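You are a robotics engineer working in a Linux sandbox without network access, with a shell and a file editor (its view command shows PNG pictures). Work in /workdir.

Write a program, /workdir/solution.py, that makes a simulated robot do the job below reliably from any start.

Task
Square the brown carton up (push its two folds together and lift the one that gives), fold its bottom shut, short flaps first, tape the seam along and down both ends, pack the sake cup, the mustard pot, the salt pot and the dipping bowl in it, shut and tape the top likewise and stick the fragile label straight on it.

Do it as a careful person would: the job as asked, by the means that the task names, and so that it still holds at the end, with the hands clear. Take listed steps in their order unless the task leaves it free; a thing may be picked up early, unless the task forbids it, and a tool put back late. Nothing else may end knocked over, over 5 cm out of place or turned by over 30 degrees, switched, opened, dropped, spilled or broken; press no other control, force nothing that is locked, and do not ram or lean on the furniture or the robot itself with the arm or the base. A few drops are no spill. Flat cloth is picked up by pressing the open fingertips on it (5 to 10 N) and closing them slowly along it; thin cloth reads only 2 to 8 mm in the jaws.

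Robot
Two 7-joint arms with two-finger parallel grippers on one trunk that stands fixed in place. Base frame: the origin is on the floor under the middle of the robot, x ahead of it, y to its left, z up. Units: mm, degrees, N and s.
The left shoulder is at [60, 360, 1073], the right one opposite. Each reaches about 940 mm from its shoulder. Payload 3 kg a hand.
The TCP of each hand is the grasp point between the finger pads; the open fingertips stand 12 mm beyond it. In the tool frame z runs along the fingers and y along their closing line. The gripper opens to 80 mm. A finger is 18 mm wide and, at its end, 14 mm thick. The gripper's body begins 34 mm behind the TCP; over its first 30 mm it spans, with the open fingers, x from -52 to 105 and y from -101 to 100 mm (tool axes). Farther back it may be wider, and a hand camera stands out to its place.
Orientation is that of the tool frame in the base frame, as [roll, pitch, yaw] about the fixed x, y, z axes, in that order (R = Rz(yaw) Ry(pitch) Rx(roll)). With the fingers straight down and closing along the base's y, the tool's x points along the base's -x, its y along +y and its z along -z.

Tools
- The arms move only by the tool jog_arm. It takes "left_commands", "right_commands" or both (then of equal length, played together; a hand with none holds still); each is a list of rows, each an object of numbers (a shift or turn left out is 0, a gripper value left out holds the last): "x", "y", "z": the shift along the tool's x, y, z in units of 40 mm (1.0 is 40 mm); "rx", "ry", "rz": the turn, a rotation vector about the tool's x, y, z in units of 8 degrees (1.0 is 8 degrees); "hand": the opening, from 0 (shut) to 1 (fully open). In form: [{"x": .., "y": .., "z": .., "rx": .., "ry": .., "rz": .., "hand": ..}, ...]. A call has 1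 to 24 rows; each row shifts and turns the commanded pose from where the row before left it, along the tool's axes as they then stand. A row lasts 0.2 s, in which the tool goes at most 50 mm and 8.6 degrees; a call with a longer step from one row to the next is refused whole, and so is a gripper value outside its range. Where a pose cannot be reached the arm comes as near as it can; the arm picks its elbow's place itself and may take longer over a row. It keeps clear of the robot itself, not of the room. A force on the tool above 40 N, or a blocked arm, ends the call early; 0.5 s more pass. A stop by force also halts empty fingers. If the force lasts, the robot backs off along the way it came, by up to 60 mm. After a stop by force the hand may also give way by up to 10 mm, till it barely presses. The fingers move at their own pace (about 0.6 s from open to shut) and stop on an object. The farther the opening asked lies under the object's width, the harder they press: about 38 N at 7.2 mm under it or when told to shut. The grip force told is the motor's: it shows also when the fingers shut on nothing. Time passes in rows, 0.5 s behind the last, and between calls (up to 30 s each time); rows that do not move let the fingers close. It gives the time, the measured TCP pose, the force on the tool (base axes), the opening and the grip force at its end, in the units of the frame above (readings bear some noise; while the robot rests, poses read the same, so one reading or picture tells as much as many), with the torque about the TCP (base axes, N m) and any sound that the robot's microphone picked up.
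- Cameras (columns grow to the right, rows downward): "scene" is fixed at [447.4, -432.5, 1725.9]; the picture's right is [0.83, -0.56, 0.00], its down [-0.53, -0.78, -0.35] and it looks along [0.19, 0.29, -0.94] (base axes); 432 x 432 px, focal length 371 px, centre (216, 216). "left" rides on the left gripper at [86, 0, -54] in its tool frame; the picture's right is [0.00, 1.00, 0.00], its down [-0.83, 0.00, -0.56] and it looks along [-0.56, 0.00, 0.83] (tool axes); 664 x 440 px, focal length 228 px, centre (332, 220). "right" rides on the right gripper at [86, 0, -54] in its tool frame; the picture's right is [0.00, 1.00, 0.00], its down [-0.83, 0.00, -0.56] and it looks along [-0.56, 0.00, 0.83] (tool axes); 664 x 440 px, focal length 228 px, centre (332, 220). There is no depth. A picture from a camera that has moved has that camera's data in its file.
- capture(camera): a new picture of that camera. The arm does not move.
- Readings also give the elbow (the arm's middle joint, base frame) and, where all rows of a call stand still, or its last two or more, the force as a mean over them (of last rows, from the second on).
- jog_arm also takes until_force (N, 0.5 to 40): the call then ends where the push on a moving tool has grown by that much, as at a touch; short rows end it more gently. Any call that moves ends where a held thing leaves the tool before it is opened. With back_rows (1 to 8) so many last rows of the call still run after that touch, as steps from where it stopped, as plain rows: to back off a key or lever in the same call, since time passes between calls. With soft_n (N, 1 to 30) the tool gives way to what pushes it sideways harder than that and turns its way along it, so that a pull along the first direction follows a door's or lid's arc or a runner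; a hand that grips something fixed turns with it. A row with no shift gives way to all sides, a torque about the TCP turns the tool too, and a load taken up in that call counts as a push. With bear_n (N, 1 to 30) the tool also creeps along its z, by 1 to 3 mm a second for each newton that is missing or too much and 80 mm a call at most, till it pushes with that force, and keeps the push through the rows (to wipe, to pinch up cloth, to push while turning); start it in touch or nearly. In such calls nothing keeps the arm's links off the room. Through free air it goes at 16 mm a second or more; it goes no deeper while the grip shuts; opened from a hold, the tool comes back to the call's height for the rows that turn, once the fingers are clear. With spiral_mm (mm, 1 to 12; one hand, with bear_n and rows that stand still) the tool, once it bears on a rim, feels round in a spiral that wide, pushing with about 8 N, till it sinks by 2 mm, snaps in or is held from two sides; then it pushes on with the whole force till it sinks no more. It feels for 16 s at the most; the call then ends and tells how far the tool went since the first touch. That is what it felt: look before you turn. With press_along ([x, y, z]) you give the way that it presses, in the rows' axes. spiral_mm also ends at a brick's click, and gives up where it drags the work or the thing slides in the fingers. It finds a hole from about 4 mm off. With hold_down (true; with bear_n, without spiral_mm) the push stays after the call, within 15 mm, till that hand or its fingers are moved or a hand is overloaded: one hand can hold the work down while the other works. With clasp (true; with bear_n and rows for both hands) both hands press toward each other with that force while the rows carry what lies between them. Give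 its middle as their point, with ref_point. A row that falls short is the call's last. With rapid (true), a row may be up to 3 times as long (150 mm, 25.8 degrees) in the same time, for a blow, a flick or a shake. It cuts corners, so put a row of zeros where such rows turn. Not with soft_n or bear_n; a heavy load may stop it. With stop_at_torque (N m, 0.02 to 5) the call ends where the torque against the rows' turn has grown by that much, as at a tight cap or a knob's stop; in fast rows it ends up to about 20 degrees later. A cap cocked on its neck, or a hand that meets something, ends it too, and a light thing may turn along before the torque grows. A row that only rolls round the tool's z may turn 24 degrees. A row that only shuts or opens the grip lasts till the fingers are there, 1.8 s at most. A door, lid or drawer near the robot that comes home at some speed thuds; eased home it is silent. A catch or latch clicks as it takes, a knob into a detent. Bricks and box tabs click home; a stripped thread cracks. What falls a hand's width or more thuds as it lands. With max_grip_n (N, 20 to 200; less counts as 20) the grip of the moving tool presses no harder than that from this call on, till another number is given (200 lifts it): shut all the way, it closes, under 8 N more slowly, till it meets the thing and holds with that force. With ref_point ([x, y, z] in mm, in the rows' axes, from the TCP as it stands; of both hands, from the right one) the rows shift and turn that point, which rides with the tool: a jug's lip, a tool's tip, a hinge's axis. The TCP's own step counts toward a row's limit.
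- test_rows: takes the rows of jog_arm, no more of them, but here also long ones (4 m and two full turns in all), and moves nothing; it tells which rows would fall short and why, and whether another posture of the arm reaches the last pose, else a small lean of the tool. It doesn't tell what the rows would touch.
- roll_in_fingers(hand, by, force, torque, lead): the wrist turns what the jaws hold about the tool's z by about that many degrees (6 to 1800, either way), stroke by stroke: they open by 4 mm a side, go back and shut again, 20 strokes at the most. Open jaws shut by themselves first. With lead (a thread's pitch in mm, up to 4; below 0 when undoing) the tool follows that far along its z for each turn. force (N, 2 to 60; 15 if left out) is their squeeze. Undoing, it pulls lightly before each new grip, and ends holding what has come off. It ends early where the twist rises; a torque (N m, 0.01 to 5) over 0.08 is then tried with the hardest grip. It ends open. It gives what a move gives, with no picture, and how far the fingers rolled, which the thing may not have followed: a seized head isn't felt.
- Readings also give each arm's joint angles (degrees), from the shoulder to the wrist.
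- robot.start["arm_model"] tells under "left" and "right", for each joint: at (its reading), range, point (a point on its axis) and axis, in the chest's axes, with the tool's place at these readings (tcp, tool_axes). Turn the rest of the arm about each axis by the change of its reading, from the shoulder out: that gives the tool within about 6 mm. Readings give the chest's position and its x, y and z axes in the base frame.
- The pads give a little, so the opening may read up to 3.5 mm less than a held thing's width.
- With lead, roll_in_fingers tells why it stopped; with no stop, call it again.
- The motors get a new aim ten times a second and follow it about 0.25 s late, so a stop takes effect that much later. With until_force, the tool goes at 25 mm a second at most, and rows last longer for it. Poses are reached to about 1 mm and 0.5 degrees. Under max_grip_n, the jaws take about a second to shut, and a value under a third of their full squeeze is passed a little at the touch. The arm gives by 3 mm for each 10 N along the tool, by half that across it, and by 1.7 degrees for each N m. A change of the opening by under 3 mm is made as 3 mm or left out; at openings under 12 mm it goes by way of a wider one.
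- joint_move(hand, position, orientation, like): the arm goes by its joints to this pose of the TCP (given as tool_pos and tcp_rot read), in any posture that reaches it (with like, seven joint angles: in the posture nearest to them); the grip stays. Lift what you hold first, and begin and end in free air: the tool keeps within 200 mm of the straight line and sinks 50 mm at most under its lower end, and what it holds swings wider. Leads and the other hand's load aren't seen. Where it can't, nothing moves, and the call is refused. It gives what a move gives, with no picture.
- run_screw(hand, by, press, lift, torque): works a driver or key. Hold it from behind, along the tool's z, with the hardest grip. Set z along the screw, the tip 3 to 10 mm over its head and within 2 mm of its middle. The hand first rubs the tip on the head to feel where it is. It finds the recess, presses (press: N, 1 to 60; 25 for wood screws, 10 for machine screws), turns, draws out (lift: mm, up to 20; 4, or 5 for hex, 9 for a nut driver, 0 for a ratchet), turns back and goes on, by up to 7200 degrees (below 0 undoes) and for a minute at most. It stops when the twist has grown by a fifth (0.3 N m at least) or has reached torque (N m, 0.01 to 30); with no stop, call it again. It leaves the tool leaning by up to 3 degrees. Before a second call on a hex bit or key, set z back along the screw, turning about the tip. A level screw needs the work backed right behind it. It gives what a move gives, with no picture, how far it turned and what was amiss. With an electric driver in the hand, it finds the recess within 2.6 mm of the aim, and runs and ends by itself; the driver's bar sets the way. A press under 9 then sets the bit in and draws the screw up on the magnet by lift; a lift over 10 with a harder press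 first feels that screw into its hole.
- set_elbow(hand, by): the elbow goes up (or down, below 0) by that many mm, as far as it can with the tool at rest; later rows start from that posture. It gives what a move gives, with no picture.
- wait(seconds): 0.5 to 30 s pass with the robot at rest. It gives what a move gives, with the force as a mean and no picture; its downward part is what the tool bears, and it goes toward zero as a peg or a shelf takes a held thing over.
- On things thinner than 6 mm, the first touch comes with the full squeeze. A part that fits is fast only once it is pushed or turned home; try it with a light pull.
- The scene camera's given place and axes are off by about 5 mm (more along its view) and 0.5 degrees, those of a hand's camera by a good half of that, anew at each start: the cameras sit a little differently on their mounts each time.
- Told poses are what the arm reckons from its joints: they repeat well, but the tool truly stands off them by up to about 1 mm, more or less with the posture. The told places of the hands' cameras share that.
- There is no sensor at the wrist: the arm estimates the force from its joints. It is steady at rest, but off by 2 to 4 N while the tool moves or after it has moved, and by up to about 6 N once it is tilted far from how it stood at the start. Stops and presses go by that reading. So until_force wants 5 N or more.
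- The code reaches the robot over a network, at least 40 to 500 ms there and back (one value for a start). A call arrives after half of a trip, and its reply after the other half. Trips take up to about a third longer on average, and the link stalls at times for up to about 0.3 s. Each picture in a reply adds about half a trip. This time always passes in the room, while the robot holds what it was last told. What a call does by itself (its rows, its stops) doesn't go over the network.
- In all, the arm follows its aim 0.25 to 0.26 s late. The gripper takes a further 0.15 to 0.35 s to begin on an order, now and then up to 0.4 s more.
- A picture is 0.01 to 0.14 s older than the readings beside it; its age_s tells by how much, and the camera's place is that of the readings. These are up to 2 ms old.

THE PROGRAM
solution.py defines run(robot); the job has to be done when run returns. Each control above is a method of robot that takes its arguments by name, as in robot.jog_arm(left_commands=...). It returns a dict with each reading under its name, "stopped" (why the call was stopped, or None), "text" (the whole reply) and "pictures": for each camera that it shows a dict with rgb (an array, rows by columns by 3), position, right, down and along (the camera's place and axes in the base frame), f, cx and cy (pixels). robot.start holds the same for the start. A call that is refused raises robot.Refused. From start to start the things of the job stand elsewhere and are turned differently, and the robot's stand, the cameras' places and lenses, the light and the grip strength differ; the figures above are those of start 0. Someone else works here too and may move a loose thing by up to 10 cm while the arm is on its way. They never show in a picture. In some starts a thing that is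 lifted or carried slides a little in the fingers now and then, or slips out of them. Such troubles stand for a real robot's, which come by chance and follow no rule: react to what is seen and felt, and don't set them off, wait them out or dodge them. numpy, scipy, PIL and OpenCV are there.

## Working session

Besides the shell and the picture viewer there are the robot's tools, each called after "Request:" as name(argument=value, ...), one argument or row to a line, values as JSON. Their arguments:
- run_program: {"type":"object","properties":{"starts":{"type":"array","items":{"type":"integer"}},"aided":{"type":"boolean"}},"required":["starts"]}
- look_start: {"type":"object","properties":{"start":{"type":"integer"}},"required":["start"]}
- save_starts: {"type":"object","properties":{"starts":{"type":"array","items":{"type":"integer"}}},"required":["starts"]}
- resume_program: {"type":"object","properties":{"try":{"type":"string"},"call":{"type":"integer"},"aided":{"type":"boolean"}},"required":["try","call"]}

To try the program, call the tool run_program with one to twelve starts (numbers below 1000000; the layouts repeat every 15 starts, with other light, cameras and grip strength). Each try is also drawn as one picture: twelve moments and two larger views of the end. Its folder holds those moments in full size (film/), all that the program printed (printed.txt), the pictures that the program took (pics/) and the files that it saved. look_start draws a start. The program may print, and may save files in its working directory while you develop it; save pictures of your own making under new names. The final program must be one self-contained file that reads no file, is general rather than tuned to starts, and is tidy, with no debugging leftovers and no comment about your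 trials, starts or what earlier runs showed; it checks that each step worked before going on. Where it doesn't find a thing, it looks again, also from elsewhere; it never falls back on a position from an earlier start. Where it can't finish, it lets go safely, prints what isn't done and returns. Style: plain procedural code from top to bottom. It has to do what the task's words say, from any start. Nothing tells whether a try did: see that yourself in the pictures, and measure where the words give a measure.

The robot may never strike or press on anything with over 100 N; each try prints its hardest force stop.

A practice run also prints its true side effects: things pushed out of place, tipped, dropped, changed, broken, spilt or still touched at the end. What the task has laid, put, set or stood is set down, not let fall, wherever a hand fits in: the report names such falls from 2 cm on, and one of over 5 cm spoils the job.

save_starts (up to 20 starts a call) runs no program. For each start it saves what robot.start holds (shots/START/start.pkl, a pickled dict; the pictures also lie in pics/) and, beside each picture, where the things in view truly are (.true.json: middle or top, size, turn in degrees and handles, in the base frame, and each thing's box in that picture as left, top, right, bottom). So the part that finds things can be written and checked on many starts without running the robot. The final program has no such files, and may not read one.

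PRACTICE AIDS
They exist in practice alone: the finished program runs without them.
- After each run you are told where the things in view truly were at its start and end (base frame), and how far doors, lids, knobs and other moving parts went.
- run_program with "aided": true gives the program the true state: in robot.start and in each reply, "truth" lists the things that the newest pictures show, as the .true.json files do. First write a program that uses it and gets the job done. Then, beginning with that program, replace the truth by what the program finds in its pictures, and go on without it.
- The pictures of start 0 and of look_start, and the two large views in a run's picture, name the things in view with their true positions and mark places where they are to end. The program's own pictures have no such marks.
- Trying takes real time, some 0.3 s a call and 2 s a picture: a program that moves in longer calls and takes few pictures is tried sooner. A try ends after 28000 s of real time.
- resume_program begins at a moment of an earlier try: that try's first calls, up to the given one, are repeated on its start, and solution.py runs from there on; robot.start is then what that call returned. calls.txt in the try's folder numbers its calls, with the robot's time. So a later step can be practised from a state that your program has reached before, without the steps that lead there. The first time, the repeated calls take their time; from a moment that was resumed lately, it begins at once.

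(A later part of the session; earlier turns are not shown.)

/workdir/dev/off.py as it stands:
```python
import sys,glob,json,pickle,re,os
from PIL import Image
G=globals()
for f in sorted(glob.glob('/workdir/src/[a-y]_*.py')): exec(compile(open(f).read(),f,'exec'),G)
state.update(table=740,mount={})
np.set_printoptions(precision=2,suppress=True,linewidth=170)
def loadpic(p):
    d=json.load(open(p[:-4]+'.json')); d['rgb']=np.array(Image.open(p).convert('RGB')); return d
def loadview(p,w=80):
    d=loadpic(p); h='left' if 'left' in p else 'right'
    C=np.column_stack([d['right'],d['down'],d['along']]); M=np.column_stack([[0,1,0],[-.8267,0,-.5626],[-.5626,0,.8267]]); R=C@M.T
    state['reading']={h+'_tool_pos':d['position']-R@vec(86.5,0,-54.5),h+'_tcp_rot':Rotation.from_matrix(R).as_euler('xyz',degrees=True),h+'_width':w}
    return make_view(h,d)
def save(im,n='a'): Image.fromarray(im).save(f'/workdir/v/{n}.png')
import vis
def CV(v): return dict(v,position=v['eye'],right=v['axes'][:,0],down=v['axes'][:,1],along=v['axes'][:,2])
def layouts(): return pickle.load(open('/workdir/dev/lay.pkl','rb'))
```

```bash
cd /workdir; cat src/g_pots.py
```

```text
# ---------------------------------------------------------------- room for the hand

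def wrist(hand, pose):
    """Where the forearm ends, and the way from the tool's axis to there."""
    heel, along = pose[0] - pose[1][:, 2] * 207, pose[1][:, 2]
    back = unit(np.cross(np.cross(along, shoulder(hand) - heel), along))
    return heel + back * 88, back


def reach_to_spare(hand, pose):
    """The mm left till the arm is stretched, or the degrees left till the wrist is wound up, whichever is less."""
    arm = wrist(hand, pose)[0] - shoulder(hand)
    wound = swing_and_heading(hand, pose[1])[1] - heading_of(arm) - (135 if hand == "left" else 225)
    return min(ARM - np.linalg.norm(arm), 155 - abs(wound))


def drawn_in(hand, pose):
    """The pose, moved toward the robot if the arm doesn't reach it."""
    while np.linalg.norm(arm := wrist(hand, pose)[0] - shoulder(hand)) > ARM - 2:
        pose = shifted(pose, -3 * toward(heading_of(arm)))
    return pose


def hand_balls(hand, pose):
    """Balls (x, y, z, radius) that fill the fingers, the gripper, its camera, the wrist and the forearm."""
    gap = pose[2] / 2
    balls = [(0, side * (gap + y), z, r) for side in (-1, 1) for y, z, r in ((7, 4, 10), (12, -18, 13))]
    balls += [(0, y, -54, 21) for y in range(-84, 85, 21)] + [(0, y, -80, 30) for y in (-75, 75)]
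    balls += [(43 * cos(a), 43 * sin(a), -55, 11) for a in range(0, 360, 45)]
    balls += [(x, y, -59, 19) for x in (72, 98) for y in (-10, 10)] + [(0, 0, z, 52) for z in (-105, -155, -205)]
    balls = vec(*balls)
    balls[:, :3] = pose[0] + balls[:, :3] @ pose[1].T
    centre, back = wrist(hand, pose)
    bracket = np.cross(pose[1][:, 2], back) * (-75 if hand == "left" else 75)
    forearm = unit(shoulder(hand) - centre)
    return np.vstack([balls, *[(*centre + shift, 55) for shift in (0, bracket, bracket + forearm * 80, forearm * 180)]])


def solid(place, half_u=0, half_w=0, top=0, rounded=0, bulge=0):
    """An obstacle: an upright rectangle, widened sideways by rounded and to all sides by bulge."""
    return place, half_u, half_w, top, rounded, bulge


def gap_to(balls, solids):
    """For each ball, the room between it and the nearest solid."""
    gaps = np.full(len(balls), np.inf)
    for place, half_u, half_w, top, rounded, bulge in solids:
        u, w, z = ((balls[:, :3] - on_table(place)) @ np.column_stack([toward(place[2]), toward(place[2] + 90), Z])).T
        aside = np.maximum(np.hypot(np.maximum(abs(u) - half_u, 0), np.maximum(abs(w) - half_w, 0)) - rounded, 0)
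        gaps = np.minimum(gaps, np.hypot(aside, np.maximum(z - top, 0)) - bulge - balls[:, 3])
    return gaps


def fixtures():
    """The table, the feeder, its label and the paper rolls."""
    feeder = (*local(state["label"], 26, 0, 0)[:2], state["label"][2])
    return [solid(feeder, 999, 999, -8), solid(feeder, 60, 60, 75), solid(state["label"], 58, 39, 76),
            *[solid((800, y, 0), 400, 0, ROLL_HEIGHT, bulge=ROLL_RADIUS) for y in state["rolls"]]]


def other_pots(name):
    return [solid(place, top=POTS[other][0], rounded=POT_RADIUS) for other, place in state["pots"].items() if other != name]


def open_box(place):
    return [solid(place, HALF_LENGTH + 38, HALF_WIDTH + 4, 170), solid(place, HALF_LENGTH + 4, HALF_WIDTH + 54, 162)]


def obstacles(name):
    return fixtures() + other_pots(name) + state["standing"]


def pack_spot():
    """Where the carton is packed: as far from the pots as the tape gun and the left arm's reach allow."""
    return vec(676, np.clip(state["gun"][1] + 215, -260, -175), ACROSS)


# ---------------------------------------------------------------- handling pots

def pot_pose(place, heading, tilt, short, height, opening=70):
    """A hold of the pot at place, with the TCP at that height and that much short of the pot's axis."""
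    return on_table(place, height) - toward(heading) * short * np.sign(tilt), tilted(heading, tilt), opening


def lifted(pose, height, opening=None):
    """The pose that much higher, and a little to the side that the wrist is on."""
    way = 2 * Z - pose[1][:, 2]
    return shifted(pose, way / way[2] * min(height, 70) + Z * max(height - 70, 0), opening)


def best_hold(place, solids, hands=HANDS, tilts=(0, 15, 30, 45, 52), shorts=(0,), height=POT_GRIP, step=15, facing=None):
    """The roomiest way to hold a pot at a place, as (room, hand, heading, tilt, short, height)."""
    holds = []
    for hand, part, tilt, short in itertools.product(hands, range(15, 360, step), tilts, shorts):
        heading = LOWEST_HEADING[hand] // 15 * 15 + part
        if facing is not None and cos(heading - facing) < 0.9:
            continue
        pose = pot_pose(place, heading, tilt, short, height)
        room = reach_to_spare(hand, pose)
        room = min(room, gap_to(hand_balls(hand, pose), solids).min()) if room > 0 else -99
        ease = min(room, 22) + min(room, 5) - 0.06 * abs(tilt) - 0.01 * abs(heading - 180) - 0.8 * short
        holds.append((ease, room, hand, heading, tilt, short, height))
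    return max(holds)[1:]


def travel(hand, pose, height):
    """Go up, across at that height over the table, and down to the pose."""
    up, over = (shifted(end, Z * max(state["table"] + height - end[0][2], 0)) for end in (aim(hand), pose))
    count = (rows_needed(hand, up, over, FREE_PACE, 7.5) + 2) // 3
    move_one(hand, [drawn_in(hand, between(hand, up, over, k / count) if k else up) for k in range(count + 1)] + [pose])


def look_from(hand, point, R):
    travel(hand, drawn_in(hand, eye_at(point, R)), 260)
    return look(hand)


def drag(point, shift, solids=()):
    """Press the right fingertips on a thing's top at point, and slide it over the table."""
    def room(pose):
        return min(min(reach_to_spare("right", end), *gap_to(hand_balls("right", end)[4:], [*fixtures(), *solids]), 15)
                   for end in (pose, shifted(pose, shift)))

    press = max((tips_at(point, tilted(heading, tilt), 40, edge=9 if tilt < 0 else -9)
                 for tilt in (0, 15, 30, 45, 55, -30, -42) for heading in (*range(180, 391, 15), *range(165, 74, -15))), key=room)
    travel("right", shifted(press, Z * 12), 220)
    if move(right=shifted(press, -Z * 10), mm=2, until_force=8):
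        move(right=[shifted(aim("right"), way - Z * 3.5) for way in (0, shift)], mm=6)
    move(right=shifted(aim("right"), Z * 40), mm=10)


def stand_aside(hand):
    pose = on_table((480, 430 if hand == "left" else -450), 330), tilted(180), 80
    if np.linalg.norm(aim(hand)[0] - pose[0]) > 5:
        travel(hand, pose, 260)
        unwind(hand)


def search_pots():
    """Look for the loose pots again, note where they are, and right one that has rolled over."""
    for attempt in range(9):
        stand_aside("right")
        views = [look_from("left", on_table((x, y), 380 - 5 * attempt), tilted(heading, 25))
                 for x, y, heading in ((600, 60, 150), (640, state["rolls"][0] - 130, 180), (780, 60, 0))]
        found = {name: find_pot(views, name, (750, 100), (230, 420)) for name in state["pots"]}
        state["pots"].update({name: place for name, place in found.items() if place is not None})
        missing = next((name for name, place in found.items() if place is None), None)
        if missing is None:
            return
        place = find_fallen_pot(views, obstacles(missing)[1:])
        if place is not None:
            state["pots"][missing] = place
            try:
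                right_pot(missing, mouth_heading(views, missing, place))
            except Slip as slip:
                leave_pot(slip.args[0])
    raise RuntimeError(f"the {missing} doesn't stand anywhere in sight")


def leave_pot(hand):
    let_go(hand, 70)
    move_one(hand, lifted(aim(hand), 60), mm=12)


def hover(name, hold):
    _, hand, *grip = hold
    stand_aside(HANDS[hand == "left"])
    travel(hand, lifted(pot_pose(state["pots"][name], *grip), 60, 80), 240)


def grip_pot(name, hold, lift=60):
    _, hand, *grip = hold
    pose = pot_pose(state["pots"][name], *grip)
    move_one(hand, [lifted(pose, 40), pose], mm=8, until_force=12)
    if np.linalg.norm(aim(hand)[0] - pose[0]) < 4 and 30 < shut(hand, 25) < 58:
        state["taken at"][hand] = aim(hand)
        move_one(hand, lifted(aim(hand), lift), mm=12)
        return True
    leave_pot(hand)
    return False


def put_pot(hand, pose):
    travel(hand, lifted(pose, 60), 240 if state["standing"] else 150)
    move_one(hand, lifted(pose, 7), mm=8)
    move_one(hand, lifted(pose, -0.3), mm=1, until_force=7)
    leave_pot(hand)


def pick_pot(name, hold, lift=60):
    """Take a pot and lift it a little. False if it isn't where it was noted; then its new place is noted."""
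    hover(name, hold)
    noted = state["pots"][name]
    place = find_pot([look(hold[1])], name, noted, (120, 120))
    if place is not None:
        state["pots"][name] = place
        if np.linalg.norm(place - noted) > 7:
            return False
        if grip_pot(name, hold, lift):
            return True
    search_pots()
    return False


def free_spot(name, hold, near):
    """A free spot near that place where this hold can set the pot down, and the pose for that."""
    _, hand, _, tilt, short, height = hold
    front = min(640, *(place[0] for place in state["pots"].values()))
    spots = vec(*[(x, y, state["table"] + 30, POT_RADIUS) for x in np.arange(front, 860, 12) for y in np.arange(-60, state["rolls"][0], 12)])
    room = np.minimum(gap_to(spots, fixtures()[1:] + other_pots(name)), gap_to(spots - (0, 0, 30, 0), state["keep out"]) + 20)
    wish = np.minimum(room, 50) - 0.12 * np.linalg.norm(spots[:, :2] - near, axis=1)
    spots = [spots[k] for k in np.argsort(-wish) if room[k] > 20 and np.linalg.norm(spots[k, :2] - state["pots"][name][:2]) > 25]
    for spot in spots[:150]:
        room, _, *grip = best_hold(spot, obstacles(name), (hand,), (tilt,), (short,), height)
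        if room > 6 and best_hold(spot, fixtures() + other_pots(name) + open_box(pack_spot()), tilts=(0, 30, 45))[0] > 6:
            return vec(*spot[:2], 0), pot_pose(spot, *grip, None)
    return None, None


def holds_for(names):
    """Ways to take one of these pots, the surest first: where it is tight, higher up and with the fingers' edges."""
    wide, tight = dict(shorts=(0, 8)), dict(tilts=(-30, -22, -14, -6, 2), step=5)
    for least, short, high in ((3, None, False), (2, 0, False), (-1, 0, True), (-2, 3, True), (-4, 6, True)):
        for name in names:
            way = wide if short is None else dict(tight, shorts=(short,), height=HIGHEST_GRIP[name] if high else POT_GRIP + 2)
            holds = sorted((best_hold(state["pots"][name], obstacles(name), (hand,), **way) for hand in HANDS), reverse=True)
            yield from ((name, hold) for hold in holds if hold[0] > least)


def ways_out(name):
    """Short slides of a pot over free table as (room for a hand at the end, shift), the roomiest first."""
    place, solids, ways = state["pots"][name], obstacles(name), []
    for shift in (toward(way) * far for far in (45, 70, 100) for way in range(0, 360, 15)):
        balls = vec(*[(*on_table(place + shift * part, 20), POT_RADIUS - 2) for part in (0.25, 0.5, 0.75, 1)])
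        if (place + shift)[0] > 620 and gap_to(balls, solids[1:] + (state["standing"] or state["keep out"][:1])).min() > 0:
            ways.append((best_hold(place + shift, solids, tilts=(0, 30, 45))[0], shift))
    return sorted(ways, key=lambda way: -way[0])


def slide_pot(name, hold):
    """Slide a pot to where it can be held better. False if there is no way to such a place."""
    room, hand, *grip = hold
    for room_there, shift in ways_out(name):
        poses = [pot_pose(state["pots"][name] + shift * part, *grip, 70 if part == 1 else 50) for part in (0.33, 0.66, 1)]
        on_the_way = min(min(reach_to_spare(hand, pose), *gap_to(hand_balls(hand, pose), obstacles(name))) for pose in poses)
        if room_there > 5 and on_the_way > min(room, 2) - 1:
            if pick_pot(name, hold, 1):
                move_one(hand, shifted(aim(hand), shift), mm=4, until_force=15)
                state["pots"][name] = state["pots"][name] + shift
                leave_pot(hand)
            return True
    return False


def shift_pot(names, near):
    """Carry the first of these pots that a hand has room for to a free spot. Held by its shoulder, a pot may
    slip out, so it is rather slid."""
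    for name, hold in holds_for(names):
        if hold[5] > POTS[name][0] and slide_pot(name, hold):
            return True
        spot, pose = free_spot(name, hold, near)
        if spot is None:
            continue
        if pick_pot(name, hold):
            put_pot(hold[1], pose)
            state["pots"][name] = spot
            state["shifted"].append(name)
        return True
    return False


def right_pot(name, mouth):
    """Take a fallen pot with the hand leaning to its mouth's side, and set it down leaning the other way.
    Where there is no room for that, any hold brings it into the open."""
    place = state["pots"][name]
    leaning = (best_hold(place, obstacles(name), tilts=(tilt,), facing=mouth + 180 * (tilt > 0)) for tilt in (-30, 52, -15, 35, 0, 20))
    for _, hold in itertools.chain(((name, hold) for hold in leaning if hold[0] > 1), holds_for([name])):
        pose = free_spot(name, (*hold[:3], 52 if hold[3] < 10 else -30, 0, POT_GRIP + hold[4]), (720, place[1]))[1]
        if pose is not None:
            hover(name, hold)
            if grip_pot(name, hold):
                put_pot(hold[1], pose)
            return
    raise RuntimeError(f"no hand can get at the {name}, which has rolled over")


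def hook_pot(name):
    """Put one fingertip into a pot that no hold has room for, and slide it to where there is more."""
    def room(hook):
        hand, poses = hook[0], [shifted(hook[1], shift * part) for part in (0, 0.5, 1)]
        return min(min(12, reach_to_spare(hand, pose), *gap_to(hand_balls(hand, pose), solids)) for pose in poses)

    place, solids = state["pots"][name], obstacles(name)
    mouth = on_table(place, POTS[name][0] - 6)
    hooks = [(hand, tips_at(mouth + toward(heading + side) * 47, tilted(heading, tilt), 80))
             for tilt, hand, heading, side in itertools.product((0, -8, 15, -16, 32, -28), HANDS, range(0, 360, 10), (90, -90))]
    for _, shift in ways_out(name)[:3]:
        hand, pose = hook = max(hooks, key=room)
        if room(hook) > -4:
            stand_aside(HANDS[hand == "left"])
            travel(hand, lifted(pose, 60), 240)
            move_one(hand, lifted(pose, 14), mm=8)
            move_one(hand, pose, mm=2, until_force=6)
            move_one(hand, shifted(aim(hand), shift), mm=4, until_force=15)
            move_one(hand, lifted(aim(hand), 60), mm=8)
            search_pots()
            return True
    return False


def free_pots(names):
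    """Shift one of these pots toward the packing place. Failing that, slide one out of its corner, or shift
    another pot away, the least handled and nearest first."""
    def rank(other):
        distance = min(np.linalg.norm(state["pots"][other] - state["pots"][name]) for name in names)
        return other in names, state["shifted"].count(other), distance

    fresh = [name for name in names if state["shifted"][-2:] != [name, name]]
    cornered = (name for name in names if best_hold(state["pots"][name], fixtures() + state["standing"], shorts=(0, 8))[0] < 3)
    require(shift_pot(fresh, (640, pack_spot()[1] + 290))
            or any(hook_pot(name) for name in cornered)
            or any(shift_pot([other], (600, state["rolls"][0])) for other in sorted(state["pots"], key=rank)),
            f"no hand can get at the {names[0]}")


def clear_pots(keep_out):
    """Move those pots that stand where the carton needs room, or that it would shut off."""
    def in_the_way(name):
        place = state["pots"][name]
        return (gap_to(vec((*on_table(place), POT_RADIUS)), keep_out)[0] < 0
                or best_hold(place, fixtures() + open_box(pack_spot()))[0] < 4)

    state["keep out"], state["standing"] = keep_out, []
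    for _ in range(20):
        names = [name for name in POTS if in_the_way(name)]
        if not names:
            return
        try:
            free_pots(names)
        except Slip as slip:
            leave_pot(slip.args[0])
            search_pots()
    raise RuntimeError("the pots could not be moved out of the carton's way")
```

```bash
cd /workdir; cat src/j_pack.py src/y_run.py src/f_survey.py; cat dev/lg; cat dev/build
```

```text
# ---------------------------------------------------------------- packing

def fetch_pot(name):
    """Take the pot with the right hand, held for packing. False if it first had to be found or moved within reach."""
    state["keep out"], state["standing"] = [solid(state["box"], HALF_LENGTH + 125, 400)], open_box(state["box"])
    hold = best_hold(state["pots"][name], obstacles(name), ("right",), (30,))
    if hold[0] > 4:
        return pick_pot(name, hold)
    free_pots([name])
    return False


def in_box(u, w, z, roll=0, pivot=0, opening=None):
    """The right hand's pose in the carton with the TCP at (u, w, z) and the camera over the nearer long wall, then
    rolled about a point pivot above the TCP so that the fingers swing toward greater u. The gripper is as long as
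    the carton, so only this reaches the ends."""
    rolled = turn(toward(state["box"][2] + 90), -roll)
    return on_box(u, w, z + pivot) - rolled @ Z * pivot, rolled @ tilted(state["box"][2] + 90 * np.sign(w), 30), opening


def look_in_box():
    return [look_from("right", on_box(0, 0, 290), tilted(180, 34))]


def set_in(name, u, across, roll):
    """Fetch a pot and stand it on the carton's floor; across gives w at three heights on its way down.
    False if it slipped and stands elsewhere in the carton."""
    floor = (2 * BOARD if roll else BOARD) + 14 * abs(sin(roll))
    way = [in_box(u, w, floor + POT_GRIP + height, roll, -POT_GRIP) for w, height in zip(across, (190, 45, 0))]
    for _ in range(12):
        try:
            if fetch_pot(name):
                travel("right", way[0], 240)
                move(right=way[1], mm=15)
                move(right=way[2], mm=4, until_force=15)
                require(aim("right")[0][2] < way[2][0][2] + 15, f"something is in the {name}'s way in the carton")
                let_go("right", width("right") + 11)
                move(right=shifted(aim("right"), Z * 30), mm=10)
                return True
        except Slip as slip:
            leave_pot(slip.args[0])
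            if slip.args[0] == "right" and find_pot(look_in_box(), name, state["box"], (60, 88)) is not None:
                return False
            search_pots()
    raise RuntimeError(f"the {name} could not be packed")


def push_to_end(side, w):
    """Put the shut fingers beside the pot just set down, and open them to slide it to that end."""
    move(right=in_box(0, w, 78, -12 * side, 60))
    shut("right", 20)
    move(right=[in_box(0, w, 44, -12 * side, 60), in_box(0, w, 44, 8 * side, 60)], mm=8, deg=4)
    move(right=[in_box(0, w, 44, 8 * side, 60, opening) for opening in range(14, 57, 6)], mm=1)
    move(right=in_box(0, w, 80, opening=46), mm=10)


def pack_pots():
    places = (("dipping bowl", 32, (-18, -37, -43), 17), ("mustard pot", -32, (-16, -33, -38), -17),
              ("salt pot", 0, (25, 44, 26), 0), ("sake cup", 0, (-18, -37, -41), 0))
    stood = {}
    for name, u, across, roll in places:
        if set_in(name, u, across, roll):
            if roll:
                push_to_end(np.sign(roll), across[-1])
            move(right=in_box(0, across[0], 250), mm=20)
            stood[name] = 72 * np.sign(u), 0.7 * across[-1], 0
        del state["pots"][name]
        locate_box(0, -27, -42)
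    views = look_in_box()
    for name, spot in stood.items():
        mouth = outline(circle(0, 0, POTS[name][0] + BOARD, POTS[name][1]), 99, ANY)
        require(fit(views, mouth, on_box(*spot)[:2], (27, 32), 3)[1] > 0.7, f"the {name} doesn't stand in the carton")


# ---------------------------------------------------------------- the job

def close_bottom():
    turn_box((SKIRT, 0, 0), -90, vec(*WORK_SPOT, ACROSS))
    if not fold_short_flaps(SKIRT, 0, 155):   # a long flap that leans in stands in their way
        turn_box((SKIRT, 0, 0), -90, vec(*WORK_SPOT, ALONG))
        splay_flaps(state["box"][2] + 90, HALF_WIDTH, SKIRT + WALL + BOARD, 27)
        turn_box((SKIRT, 0, -6), -90, vec(*WORK_SPOT, ACROSS))
        require(fold_short_flaps(SKIRT, 0, 155), "the bottom's short flaps jam")
    turn_box((SKIRT, 90, 0), -90, vec(*WORK_SPOT, ALONG))
    fold_long_flaps(SKIRT, 0, HANDS)
    hold_seam(SKIRT)


def tape_bottom():
    tape_seam(SKIRT)


def open_top():
    turn_over()
    locate_box(0, 0, 0)
    splay_flaps(state["box"][2] + 90, HALF_WIDTH, WALL + BOARD, 88)
    turn_box((0, 0, -42), 0, pack_spot())
    splay_flaps(state["box"][2] + 180, HALF_LENGTH, WALL, 60)
    locate_box(0, -27, -42)


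def close_top():
    require(fold_short_flaps(0, -30, 135), "the top's short flaps jam")
    turn_box((0, 80, -40), -90, vec(*WORK_SPOT, ALONG))
    fold_long_flaps_over_pots()
    hold_seam(0)


def tape_top():
    tape_seam(0)


def let_go_safely(hand):
    """Set down what the hand still carries where it took it, open the fingers and draw them back."""
    with suppress(RuntimeError, state["robot"].Refused):
        if hand in state["taken at"] and width(hand) > 15 and state["reading"][hand + "_grasp_force"] > 8:
            travel(hand, shifted(state["taken at"][hand], Z * 25), 400)
            move_one(hand, shifted(state["taken at"][hand], -Z * 3), mm=2, until_force=7)
    with suppress(RuntimeError, state["robot"].Refused):
        let_go(hand, width(hand) + 12)
        move_one(hand, lifted(aim(hand), 150), mm=10)


STEPS = [survey, make_room, square_up, stand_up, close_bottom, tape_bottom, open_top, pack_pots, close_top, tape_top,
         stick_label, return_gun]


def run(robot):
    state.clear()
    state.update({"robot": robot, "reading": robot.start, "heard": "", "mount": {}, "taken at": {}, "shifted": []})
    state["aim"] = {hand: measured(hand) for hand in HANDS}
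    for index, step in enumerate(STEPS):
        try:
            step()
        except (RuntimeError, robot.Refused) as problem:
            for hand in HANDS[::-1]:
                let_go_safely(hand)
            print(f"Stopped by {problem!r}. Not done:", ", ".join(left.__name__.replace("_", " ") for left in STEPS[index:]))
            return
    print("The carton is packed, taped and labelled.")
def survey():
    """Look at the bench from several sides, calibrate the hand cameras and find the things of the job."""
    views = [make_view(hand, state["reading"]["pictures"][hand]) for hand in HANDS]
    stations = [((600, 180, 1100, 180, 12), (600, -350, 1100, 180, 12)),
                ((640, 90, 1040, 90, 10), (640, -260, 1040, 120, 10)),
                ((780, 160, 1060, 0, 30), (780, -380, 1060, 360, 30)),
                ((700, 250, 1010, 150, 30), (720, -480, 1010, 240, 30))]
    for offset in (vec(0, 0, 0), vec(-50, -60, 60)):
        for pair in stations:
            move(*[eye_at(station[:3] + offset, tilted(*station[3:])) for station in pair])
            views += [look(hand) for hand in HANDS]
        heights = calibrate(views)
        heights = heights[(heights > 550) & (heights < 900)]
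        commonest = max(heights, key=lambda z: (abs(heights - z) < 3).sum())
        state["table"] = np.percentile(heights[abs(heights - commonest) < 16], 25)
        flat = find_flat(views[3::2], (740, -220, -90), (120, 300, 40), 12)
        if flat is None:
            continue
        state["table"] += flat[3]
        state["box"] = flat[:3]
        state["gun"] = find_gun(views[3::2], (820, -540, 5), (170, 250, 55))
        state["label"] = find_label(views[2::2], (860, 180, 0), (110, 250, 45))
        state["pots"] = {name: find_pot(views[2:], name, (750, 100), (220, 400)) for name in POTS}
        if all(place is not None for place in (state["gun"], state["label"], *state["pots"].values())):
            leftmost = max(state["label"][1] + 35, *(place[1] for place in state["pots"].values()))
            state["rolls"], state["gun home"] = find_rolls(views, leftmost, state["gun"][1] - 50), state["gun"]
            return
    raise RuntimeError("not all things of the job can be seen")


def station(hand, place):
    """A pose high beside the carton, from which the hand's camera sees it."""
    heading = 120 if hand == "left" else 240
    return drawn_in(hand, eye_at(on_table(place, 380) + toward(heading) * 280, tilted(heading, -8)))


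def look_from_stations(place):
    move(*[station(hand, place) for hand in HANDS])
    for hand in HANDS:
        unwind(hand)
    return [look(hand) for hand in HANDS]


def locate_box(base, short, long):
    """Look at the standing carton with both hands and note where it is."""
    for offset, spans, least in (((0, 0, 0), (16, 16, 7), 0.53), ((-40, 0, 0), (110, 110, 20), 0.45)):
        place, score = find_box(look_from_stations(state["box"] + offset), state["box"], spans, (base, short, long))
        if score > least:
            state["box"] = place
            return place
    raise RuntimeError("the carton doesn't stand as it should")


def on_box(u, w, z):
    return local(state["box"], u, w, z)


#!/usr/bin/env python3
# lg run [from-pattern] [to-pattern]: compact log, only changed truth
import sys,glob,re,os
a=sys.argv[1:]+[None]*2; d=sorted(glob.glob(f'/workdir/runs/{a[0]}' if '_' in a[0] else f'/workdir/runs/{a[0]}*'))[-1]; on=a[1] is None; last={}; n=0
for l in open(d+'/log.txt'):
    l=l.rstrip(); on=on or bool(re.search(a[1],l))
    l=re.sub(r'stopped in row (\d+) \(.*as was asked; the commanded pose now lies on the row.s \w*',r'TOUCH\1',l); l=re.sub(r'; the commanded pose is now the \w+ ?o?n?e?|\(the readings are from after the stop\)|approached as far as the arm can: ','',l)
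    o=[];ch=False
    for t in l.split():
        m=re.match(r'(C\[|\w\w=)',t)
        if m:
            if last.get(m[1])==t: continue
            last[m[1]]=t; ch=True
        elif re.match(r'[a-z]{3,4}\[',t): ch=True
        o.append(t)
    l=' '.join(o)
    if not on: continue
    if not ch and (' cap ' in l or re.search(r'stand_aside|locate_box:|search_pots:',l)) and 'stop' not in l and 'reach' not in l: continue
    if os.environ.get('C') and not ch and re.match(r'\d',l) and not re.search('stop|reach|heard|TOUCH',l): continue
    print(l[:int(os.environ.get('W',150))]); n+=1
    if n>=int(os.environ.get('N',70)) or (a[2] and re.search(a[2],l)): break
#!/usr/bin/env python3
"""build [from=RUN:stage[:first]] [last=stage] [only=a,b] [add=file]"""
import sys,glob,base64,pickle,py_compile
o=dict(a.split('=') for a in sys.argv[1:]); s=''.join(open(f).read() for f in sorted(glob.glob('/workdir/src/[a-y]_*.py')))
saved=first=None
if 'from' in o:
    r,st,*f=o['from'].split(':'); first=f[0] if f else st; saved=[]
    for p in sorted(p for x in r.split(',') for p in glob.glob(f'/workdir/runs/{x}'+('' if '_' in x else '*')+f'/at_{st}.pkl')):
        b=open(p,'rb').read(); saved.append(base64.b64encode(b).decode()); print('resume',p.split('/')[-2],'call',pickle.loads(b)['n'])
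if 'add' in o: s+=open('/workdir/dev/'+o['add']).read()
watch=[w for w in open('/workdir/dev/watch').read().split() if f'def {w}(' in s]
s+=f"\nSAVED={saved!r}\nFIRST={first!r}\nLAST={o.get('last')!r}\nONLY={o['only'].split(',') if 'only' in o else None!r}\nWATCH={watch!r}\n"+open('/workdir/dev/harness.py').read()
open('/workdir/solution.py','w').write(s); py_compile.compile('/workdir/solution.py',doraise=True); print('built',s.count('\n'))
```

```bash
cd /workdir; wc -l runs/080_start37/log.txt; N=140 W=170 dev/lg 080_start37
```

```text
342 runs/080_start37/log.txt
t0 1798807027.4287238
== survey 0
1 survey:9 L[0,1,0]w80 R[1,2,1]w80 C[704,-294,742]/-67/0 lw=2 bowl[777,128,757] labe[865,55,815]/-95 feed[891,53,777]/-95 must[596,170,761] cup[678,-4,760] salt[910,-175,
4 survey:9 L[-1,0,0]w80 R[0,1,2]w80
7 survey:9 L[-1,-2,0]w80 R[2,0,2]w80
8 survey:9 L[-1,1,0]w80 R[2,2,2]w80
11 survey:9 L[-1,0,0]w80 R[2,1,2]w80
find_flat [] -> [ 731.8 -363.9 -67.4 0. ]
find_gun [] -> [ 736.2 -674.7 8.8]
find_label [] -> [864.8 54.2 -5.6]
find_pot ['dipping bowl'] -> [776. 127.2 0. ]
find_pot ['salt pot'] -> [ 907.8 -175.5 0. ]
find_pot ['sake cup'] -> [676.8 -5. 0. ]
find_pot ['mustard pot'] -> [595.8 168.2 0. ]
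== make_room 13
14 stand_aside:3 L[1,-1,-2]w80 gun[736,-675,769]/8
15 hover:3 R[1,0,2]w80 leaf[1091,-283,873]/-82
16 hover:3 R[2,0,0]w80
find_pot ['salt pot'] -> [ 907.8 -174.8 0. ]
18 grip_pot:3 R[2,2,0]w70
19 grip_pot:4 R[2,2,0]w54
20 grip_pot:6 R[2,2,-1]w54 salt[894,-175,820]
pick_pot ['salt pot'] -> True
21 put_pot:1 R[1,2,-1]w54 salt[582,57,818]
22 put_pot:2 R[1,1,2]w54 salt[595,60,766]
23 put_pot:3 R[1,1,4]w54 salt[597,61,759]
24 leave_pot:1 R[1,1,3]w70
25 leave_pot:2 R[0,2,-1]w70
26 hover:3 R[2,0,1]w80
27 hover:3 R[1,0,1]w80
find_pot ['sake cup'] -> [677.5 -3.8 0. ]
29 grip_pot:3 R[1,1,2]w70
30 grip_pot:4 R[1,2,3]w49 cup[678,-2,760]
31 grip_pot:6 R[2,0,0]w43 stopped in row 5 (right hand): the held thing left the tool cup[655,-10,765]t55
32 leave_pot:1 R[3,0,0]w70 cup[654,-8,765]t55
33 leave_pot:2 R[2,1,1]w70
35 unwind:6 L[-1,0,0]w80 R[2,0,1]w80
36 look_from:1 L[-1,0,-2]w80
38 look_from:1 L[-2,0,1]w80
40 look_from:1 L[0,0,0]w80
41 look_from:1 L[-1,0,0]w80
find_pot ['dipping bowl'] -> [775.5 127. 0. ]
find_pot ['salt pot'] -> [596.2 60.2 0. ]
find_pot ['sake cup'] -> None
find_pot ['mustard pot'] -> [594.8 168. 0. ]
find_fallen_pot [] -> [660. -4. 0.]
mouth_heading ['sake cup'] -> -150.75711123929048
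45 hover:3 R[2,1,2]w80
46 grip_pot:3 R[2,1,4]w70
47 grip_pot:4 R[3,0,3]w49 cup[653,-6,765]t55
48 grip_pot:6 R[2,1,0]w49 cup[643,-9,825]t55
49 put_pot:1 R[1,2,-1]w49 cup[696,11,896]t28
50 put_pot:1 R[1,1,0]w49 cup[704,21,837]t27
51 put_pot:2 R[1,2,2]w49 cup[719,26,784]t27
52 put_pot:3 R[0,1,2]w49 cup[721,27,778]t27
53 leave_pot:1 R[1,1,2]w70 cup[742,32,760]
54 leave_pot:2 R[1,1,0]w70
right_pot ['sake cup'] -> None
57 look_from:1 L[-1,1,-1]w80
59 look_from:1 L[-2,-1,-2]w80
61 look_from:1 L[-2,1,0]w80
62 look_from:1 L[-2,0,0]w80
find_pot ['dipping bowl'] -> [775.5 127. 0. ]
find_pot ['salt pot'] -> [596. 60.2 0. ]
find_pot ['sake cup'] -> [741. 30.8 0. ]
find_pot ['mustard pot'] -> [594.8 168. 0. ]
64 hover:3 L[-1,0,-2]w80
65 hover:3 L[0,-1,0]w80 croc[1170,50,814]/-90
find_pot ['dipping bowl'] -> [775.5 126.8 0. ]
67 grip_pot:3 L[-5,1,7]w70
68 grip_pot:4 L[-3,0,7]w45 bowl[777,129,757]
69 grip_pot:6 L[-1,0,5]w45
pick_pot ['dipping bowl'] -> True
70 slide_pot:8 L[6,-7,1]w45 bowl[708,144,757]t1
OFF left [-0.5 -4.2 1.2]
71 leave_pot:1 L[1,1,-1]w70 bowl[707,144,757]
OFF left [-0.9 -4.1 1.2]
72 leave_pot:2 L[0,1,0]w70
74 hover:3 R[1,1,2]w80
find_pot ['mustard pot'] -> [595. 169.5 0. ]
76 grip_pot:3 R[2,0,2]w70
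77 grip_pot:4 R[2,-1,6]w38 must[597,171,761]
OFF right [ 0.9 -0.5 3.2]
78 grip_pot:6 R[2,-2,7]w32 must[597,176,761]
OFF right [ 0.9 -0.2 5.2]
pick_pot ['mustard pot'] -> True
79 slide_pot:8 R[3,1,4]w10 stopped in row 1 (right hand): the held thing left the tool must[599,180,761]
80 leave_pot:1 R[2,0,2]w70 must[596,182,761]
81 leave_pot:2 R[1,1,0]w70
83 look_from:1 L[-1,1,-2]w80
85 look_from:1 L[-2,0,0]w80
87 look_from:1 L[-2,1,0]w80
88 look_from:1 L[0,0,-1]w80
find_pot ['dipping bowl'] -> [705.5 142.2 0. ]
find_pot ['salt pot'] -> [596. 60.2 0. ]
find_pot ['sake cup'] -> [740.8 30.2 0. ]
find_pot ['mustard pot'] -> [594.2 180.2 0. ]
hook_pot ['mustard pot'] -> False
90 hover:3 L[0,-1,-1]w80
find_pot ['dipping bowl'] -> [706.2 143.5 0. ]
92 grip_pot:3 L[-1,0,0]w70
93 grip_pot:4 L[-1,1,0]w54 bowl[706,144,757]
94 grip_pot:6 L[-2,0,-3]w54 bowl[702,129,817]
pick_pot ['dipping bowl'] -> True
95 put_pot:1 L[0,2,-1]w54 bowl[678,105,818]
96 put_pot:2 L[0,0,1]w54 bowl[678,120,764]
97 put_pot:3 L[0,-1,0]w54 bowl[679,121,757]
98 leave_pot:1 L[0,-2,0]w70 bowl[678,121,757]
99 leave_pot:2 L[-1,2,-3]w70
hook_pot ['mustard pot'] -> False
100 hover:3 L[-1,0,1]w80
find_pot ['sake cup'] -> [741.5 30. 0. ]
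102 grip_pot:3 L[-2,1,0]w70
103 grip_pot:4 L[-2,1,0]w49 cup[742,31,760]
104 grip_pot:6 L[0,1,-2]w49 cup[735,24,820]
pick_pot ['sake cup'] -> True
105 put_pot:1 L[-1,2,0]w49 cup[712,15,819]
106 put_pot:2 L[-1,0,1]w49 cup[715,24,768]
107 put_pot:3 L[-2,0,0]w49 cup[715,25,760]
108 leave_pot:1 L[-2,0,1]w70
109 leave_pot:2 L[0,-1,-1]w70
hook_pot ['mustard pot'] -> False
111 hover:3 R[2,1,2]w80
find_pot ['dipping bowl'] -> [677.2 119.5 0. ]
113 grip_pot:3 R[2,1,2]w70
114 grip_pot:4 R[2,1,2]w53
115 grip_pot:6 R[2,0,1]w53 bowl[678,121,817]
pick_pot ['dipping bowl'] -> True
116 put_pot:1 R[1,2,1]w53 bowl[644,122,818]
117 put_pot:2 R[3,1,1]w53 bowl[643,123,763]
118 put_pot:3 R[3,1,4]w53 bowl[643,123,757]
119 leave_pot:1 R[4,2,2]w70
120 leave_pot:2 R[2,2,1]w70
hook_pot ['mustard pot'] -> False
121 hover:3 R[4,0,2]w80
find_pot ['salt pot'] -> [595. 60.2 0. ]
123 grip_pot:3 R[2,1,3]w70
124 grip_pot:4 R[2,1,3]w53 salt[597,62,759]
125 grip_pot:6 R[2,2,-1]w53 salt[597,62,819]
pick_pot ['salt pot'] -> True
```

```bash
cd /workdir; ls runs/080_start37 runs/080_start37/pics | head -60; cat dev/plan.py; cat dev/mover.py
```

```text
runs/080_start37:
at_make_room.pkl
at_survey.pkl
calls.txt
dev.pkl
film
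film.png
log.txt
pics
printed.txt
solution.py

runs/080_start37/pics:
000_left.json
000_left.png
000_right.json
000_right.png
000_scene.json
000_scene.png
002_left.json
002_left.png
003_right.json
003_right.png
006_left.json
006_left.png
007_right.json
007_right.png
011_left.json
011_left.png
012_right.json
012_right.png
015_left.json
015_left.png
016_right.json
016_right.png
022_right.json
022_right.png
037_right.json
037_right.png
049_left.json
049_left.png
052_left.json
052_left.png
056_left.json
056_left.png
078_left.json
078_left.png
080_left.json
080_left.png
084_left.json
084_left.png
088_left.json
088_left.png
099_right.json
099_right.png
110_left.json
110_left.png
112_left.json
112_left.png
116_left.json
from off import *
import time,types
TT=pickle.load(open('truth.pkl','rb')); ROLL=[289,289,386,438,488,387,337,240,288,337,288,288,488,438,288]
state['robot']=types.SimpleNamespace(start=pickle.load(open('/workdir/shots/0/start.pkl','rb')))
def load(s):
    T=TT[s]; c=T['brown carton']; g=T.get('red tape gun',dict(centre=[736,-672],yaw=9)); l=T['fragile label']
    state.update(box=vec(*c['centre'][:2],c['yaw'])+toward(c['yaw'])*75,gun=vec(*g['centre'][:2],g['yaw']),label=vec(*l['centre'][:2],l['yaw']+90),rolls=(ROLL[s],ROLL[s]-1090),pots={n:vec(*T[n]['centre'][:2],0) for n in POTS})
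out=[]
def pick(name,hold,lift=60): out.append(("SLIDE" if lift<5 else "")+f"{name[:3]}({state['pots'][name][0]:.0f},{state['pots'][name][1]:.0f}){hold[1][0].upper()}{hold[2]}/{hold[3]}{'^%d'%hold[5] if hold[5]>30 else ''}{'s' if hold[4] else ''}:{hold[0]:.0f}"); return True
G.update(pick_pot=pick,travel=lambda *a,**k:0,move_one=lambda *a,**k:0,let_go=lambda *a:0,aim=lambda h:(Z,tilted(180),0),width=lambda h:50)
def sim():
    out.clear(); state["shifted"]=[]
    try:
        clear_pots(carton_way()); out.append('|'); state['box']=pack_spot()
        for n in ('dipping bowl','mustard pot','salt pot','sake cup'): require(any(fetch_pot(n) for _ in range(8)),'loop'); del state['pots'][n]; out[-1]+='*'
        return True
    except RuntimeError as e: out.append('!!! '+str(e))
if __name__=='__main__':
    for s in range(15):
        load(s); t=time.time(); d=np.linalg.norm(within_reach(state['box'])-state['box']); sim(); print(s,f'drag{d:.0f}',*out,f'{time.time()-t:.0f}s')
from plan import *
import multiprocessing as mp
cur={}
def mv(hand,pose,**k):
    if k.get('until_force')==15 and cur.get('n'): state['pots'][cur['n']]=state['pots'][cur['n']]+pose[0]-Z; out.append(f"HOOK{hand[0]}{cur['n'][:3]}>({state['pots'][cur['n']][0]:.0f},{state['pots'][cur['n']][1]:.0f})")
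_h=G['hook_pot']
def hk(n,*a): cur['n']=n; r=_h(n,*a); cur['n']=None; return r
G.update(move_one=mv,hook_pot=hk,search_pots=lambda:0,stand_aside=lambda h:0)
def one(k):
    s=k%15; rng=np.random.default_rng(k); load(s)
    while True:
        n=list(POTS)[rng.integers(4)]; d=toward(rng.uniform(0,360))*rng.uniform(50,100); p=state['pots'][n]
        if k==4: n='dipping bowl'; p=state['pots'][n]; d=vec(53,-2,0); break
        if (p+d)[0]>570 and gap_to(vec(*[(*on_table(p+d*t,10),27) for t in (.25,.5,.75,1)]),fixtures()[1:]+other_pots(n)+[solid(state['box'],181,127)]).min()>2 and (p+d)[1]<ROLL[s]-80: break
    state['pots'][n]=p+d; ok=bool(sim()); return k,ok,f"{n[:3]}>({(p+d)[0]:.0f},{(p+d)[1]:.0f}) lab{state['label'].round()} roll{ROLL[s]}",list(out)
if __name__=='__main__':
    ks=list(map(int,sys.argv[1:])) or range(120)
    with mp.Pool() as P: R=P.map(one,ks,1)
    print(sum(r[1] for r in R),len(R),'hooks',sum(any('HOOK' in o for o in r[3]) for r in R))
    for k,ok,t,o in R:
        if not ok or any('HOOK' in x for x in o): print(k,ok,t,' '.join(o[:8])[:190],len(o),o[-1][:40] if not ok else '')
```

```bash
cd /workdir; C=1 N=120 W=170 dev/lg 080_start57 "== pack_pots"
```

```text
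== pack_pots 299
find_pot ['dipping bowl'] -> [657.2 264. 0. ]
305 grip_pot:4 R[0,0,1]w54 bowl[657,263,757]
306 grip_pot:6 R[1,-1,0]w54 bowl[649,258,818]
pick_pot ['dipping bowl'] -> True
307 set_in:8 R[-1,0,0]w54 bowl[655,-44,970]t24
308 set_in:8 R[-2,2,1]w54 bowl[660,-233,960]t17
309 set_in:9 R[-2,2,2]w54 bowl[642,-234,813]t17
310 set_in:10 R[-3,0,15]w54 C[600,-210,794]/91/90 bowl[638,-235,773]t18
OFF right [2.2 0.1 5. ]
311 set_in:12 R[-2,2,3]w64 C[600,-209,794]/91/90 bowl[638,-235,765]t16
OFF right [2.1 0.2 5. ]
312 set_in:13 R[-1,2,3]w64 C[598,-209,792]/91/88 bowl[637,-235,764]t16
315 push_to_end:4 R[-3,2,3]w0 C[599,-211,792]/92/88 bowl[639,-255,765]t2
316 push_to_end:5 R[-3,2,2]w56 bowl[640,-282,766]t2
find_box [] -> (([ 678.4, -209.1, -88.2]), (0.5583661085839573)) true [ 676. -209. -88.]
find_pot ['mustard pot'] -> [750.5 334.2 0. ]
326 grip_pot:4 L[1,-1,3]w55 must[749,333,761]
327 grip_pot:6 L[2,0,2]w55 must[742,326,821]
pick_pot ['mustard pot'] -> True
328 put_pot:1 L[3,0,2]w55 must[661,106,971]t6
329 put_pot:1 L[2,-2,0]w55 must[652,84,821]
330 put_pot:2 L[3,-2,1]w55 must[643,84,767]
331 put_pot:3 L[6,-2,5]w55 must[641,84,761]
find_pot ['mustard pot'] -> [641.2 83.5 0. ]
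339 grip_pot:4 R[1,-1,0]w55 must[640,83,761]
340 grip_pot:6 R[0,-1,1]w55 must[632,88,821]
pick_pot ['mustard pot'] -> True
341 set_in:8 R[-1,2,-1]w55 must[659,-157,973]t21
342 set_in:8 R[-1,2,-2]w55 must[662,-184,962]t17
343 set_in:9 R[-3,2,0]w55 must[645,-184,816]t16
344 set_in:10 R[-1,-2,4]w55 C[599,-208,792]/92/88 bowl[640,-279,766]t1 must[641,-186,773]t16
345 set_in:12 R[-2,0,-1]w66 bowl[640,-279,766]t2 must[641,-184,768]t12
349 push_to_end:4 R[-1,1,12]w0 C[602,-202,792]/90/88 bowl[640,-274,765]t2 must[641,-159,770]t5
OFF right [1.1 1.2 5.2]
350 push_to_end:5 R[-2,1,1]w56 bowl[640,-274,766]t2 must[638,-135,769]t2
OFF right [1.1 1.2 5.4]
351 push_to_end:6 R[-2,1,2]w46 C[602,-203,792]/90/88 bowl[640,-276,765]t2 must[638,-137,769]t2
find_box [] -> (([ 681. , -205.5, -89.7]), (0.5809980022864879)) true [ 678.5 -203.5 -90. ]
find_pot ['salt pot'] -> [661.2 397.8 0. ]
360 grip_pot:4 L[3,-1,4]w53 salt[660,399,759]
361 grip_pot:6 L[2,0,2]w53 salt[660,381,819]
pick_pot ['salt pot'] -> True
362 put_pot:1 L[3,-1,4]w53 salt[622,79,819]
363 put_pot:2 L[2,-1,2]w53 salt[638,84,766]
364 put_pot:3 L[1,0,6]w53 salt[640,85,759]
find_pot ['salt pot'] -> [640. 84.5 0. ]
374 grip_pot:6 R[0,0,1]w55 salt[631,89,819]
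pick_pot ['salt pot'] -> True
375 set_in:8 R[1,-1,0]w55 salt[705,-207,952]
376 set_in:9 R[2,-2,-2]w55 C[603,-204,792]/91/88 bowl[642,-276,765]t2 must[639,-136,769]t2 salt[725,-205,809]
377 set_in:10 R[-1,-2,1]w55 C[614,-217,792]/100/88 ft=-75 bowl[663,-283,765]t2 must[639,-145,769]t2 salt[707,-206,765]
378 set_in:12 R[-1,-2,1]w65 C[615,-216,792]/99/88 ft=-74 must[641,-144,769]t2 salt[706,-207,764]t3
379 set_in:13 R[0,-1,0]w65 ft=-49
find_box [] -> (([ 693.1, -205.1, -80.7]), (0.5743526084162919)) true [ 691. -204.5 -81. ]
find_pot ['sake cup'] -> [724. 179.5 0. ]
390 grip_pot:6 R[2,0,-1]w40 stopped in row 6 (right hand): the held thing left the tool cup[773,109,761]t178
find_pot ['sake cup'] -> None
find_pot ['sake cup'] -> None
find_fallen_pot [] -> [772. 110. 0.]
mouth_heading ['sake cup'] -> -102.94094923116187
405 hover:3 L[2,-1,1]w80 cup[775,110,760]t180
right_pot ['sake cup'] -> None
find_pot ['sake cup'] -> None
find_fallen_pot [] -> [816. 184. 0.]
mouth_heading ['sake cup'] -> -53.76544438045725
420 grip_pot:4 L[2,-2,3]w50 cup[819,186,760]t180
421 grip_pot:6 L[4,-3,2]w50 cup[819,186,820]t180
422 put_pot:1 L[4,-3,2]w50 cup[730,169,971]t132
423 put_pot:1 L[1,-3,2]w50 cup[721,168,822]t127
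424 put_pot:2 L[0,-2,5]w50 cup[724,184,770]t128
425 put_pot:3 L[1,-2,3]w50 TOUCH4
426 leave_pot:1 L[1,-2,4]w70 cup[704,159,766]t64
427 leave_pot:2 L[3,-2,2]w70 cup[671,152,765]t55
right_pot ['sake cup'] -> None
find_pot ['sake cup'] -> None
find_fallen_pot [] -> None
find_pot ['sake cup'] -> None
find_fallen_pot [] -> None
find_pot ['sake cup'] -> None
find_fallen_pot [] -> None
find_pot ['sake cup'] -> None
find_fallen_pot [] -> None
find_pot ['sake cup'] -> None
find_fallen_pot [] -> None
find_pot ['sake cup'] -> None
find_fallen_pot [] -> None
find_pot ['sake cup'] -> None
find_fallen_pot [] -> None
```

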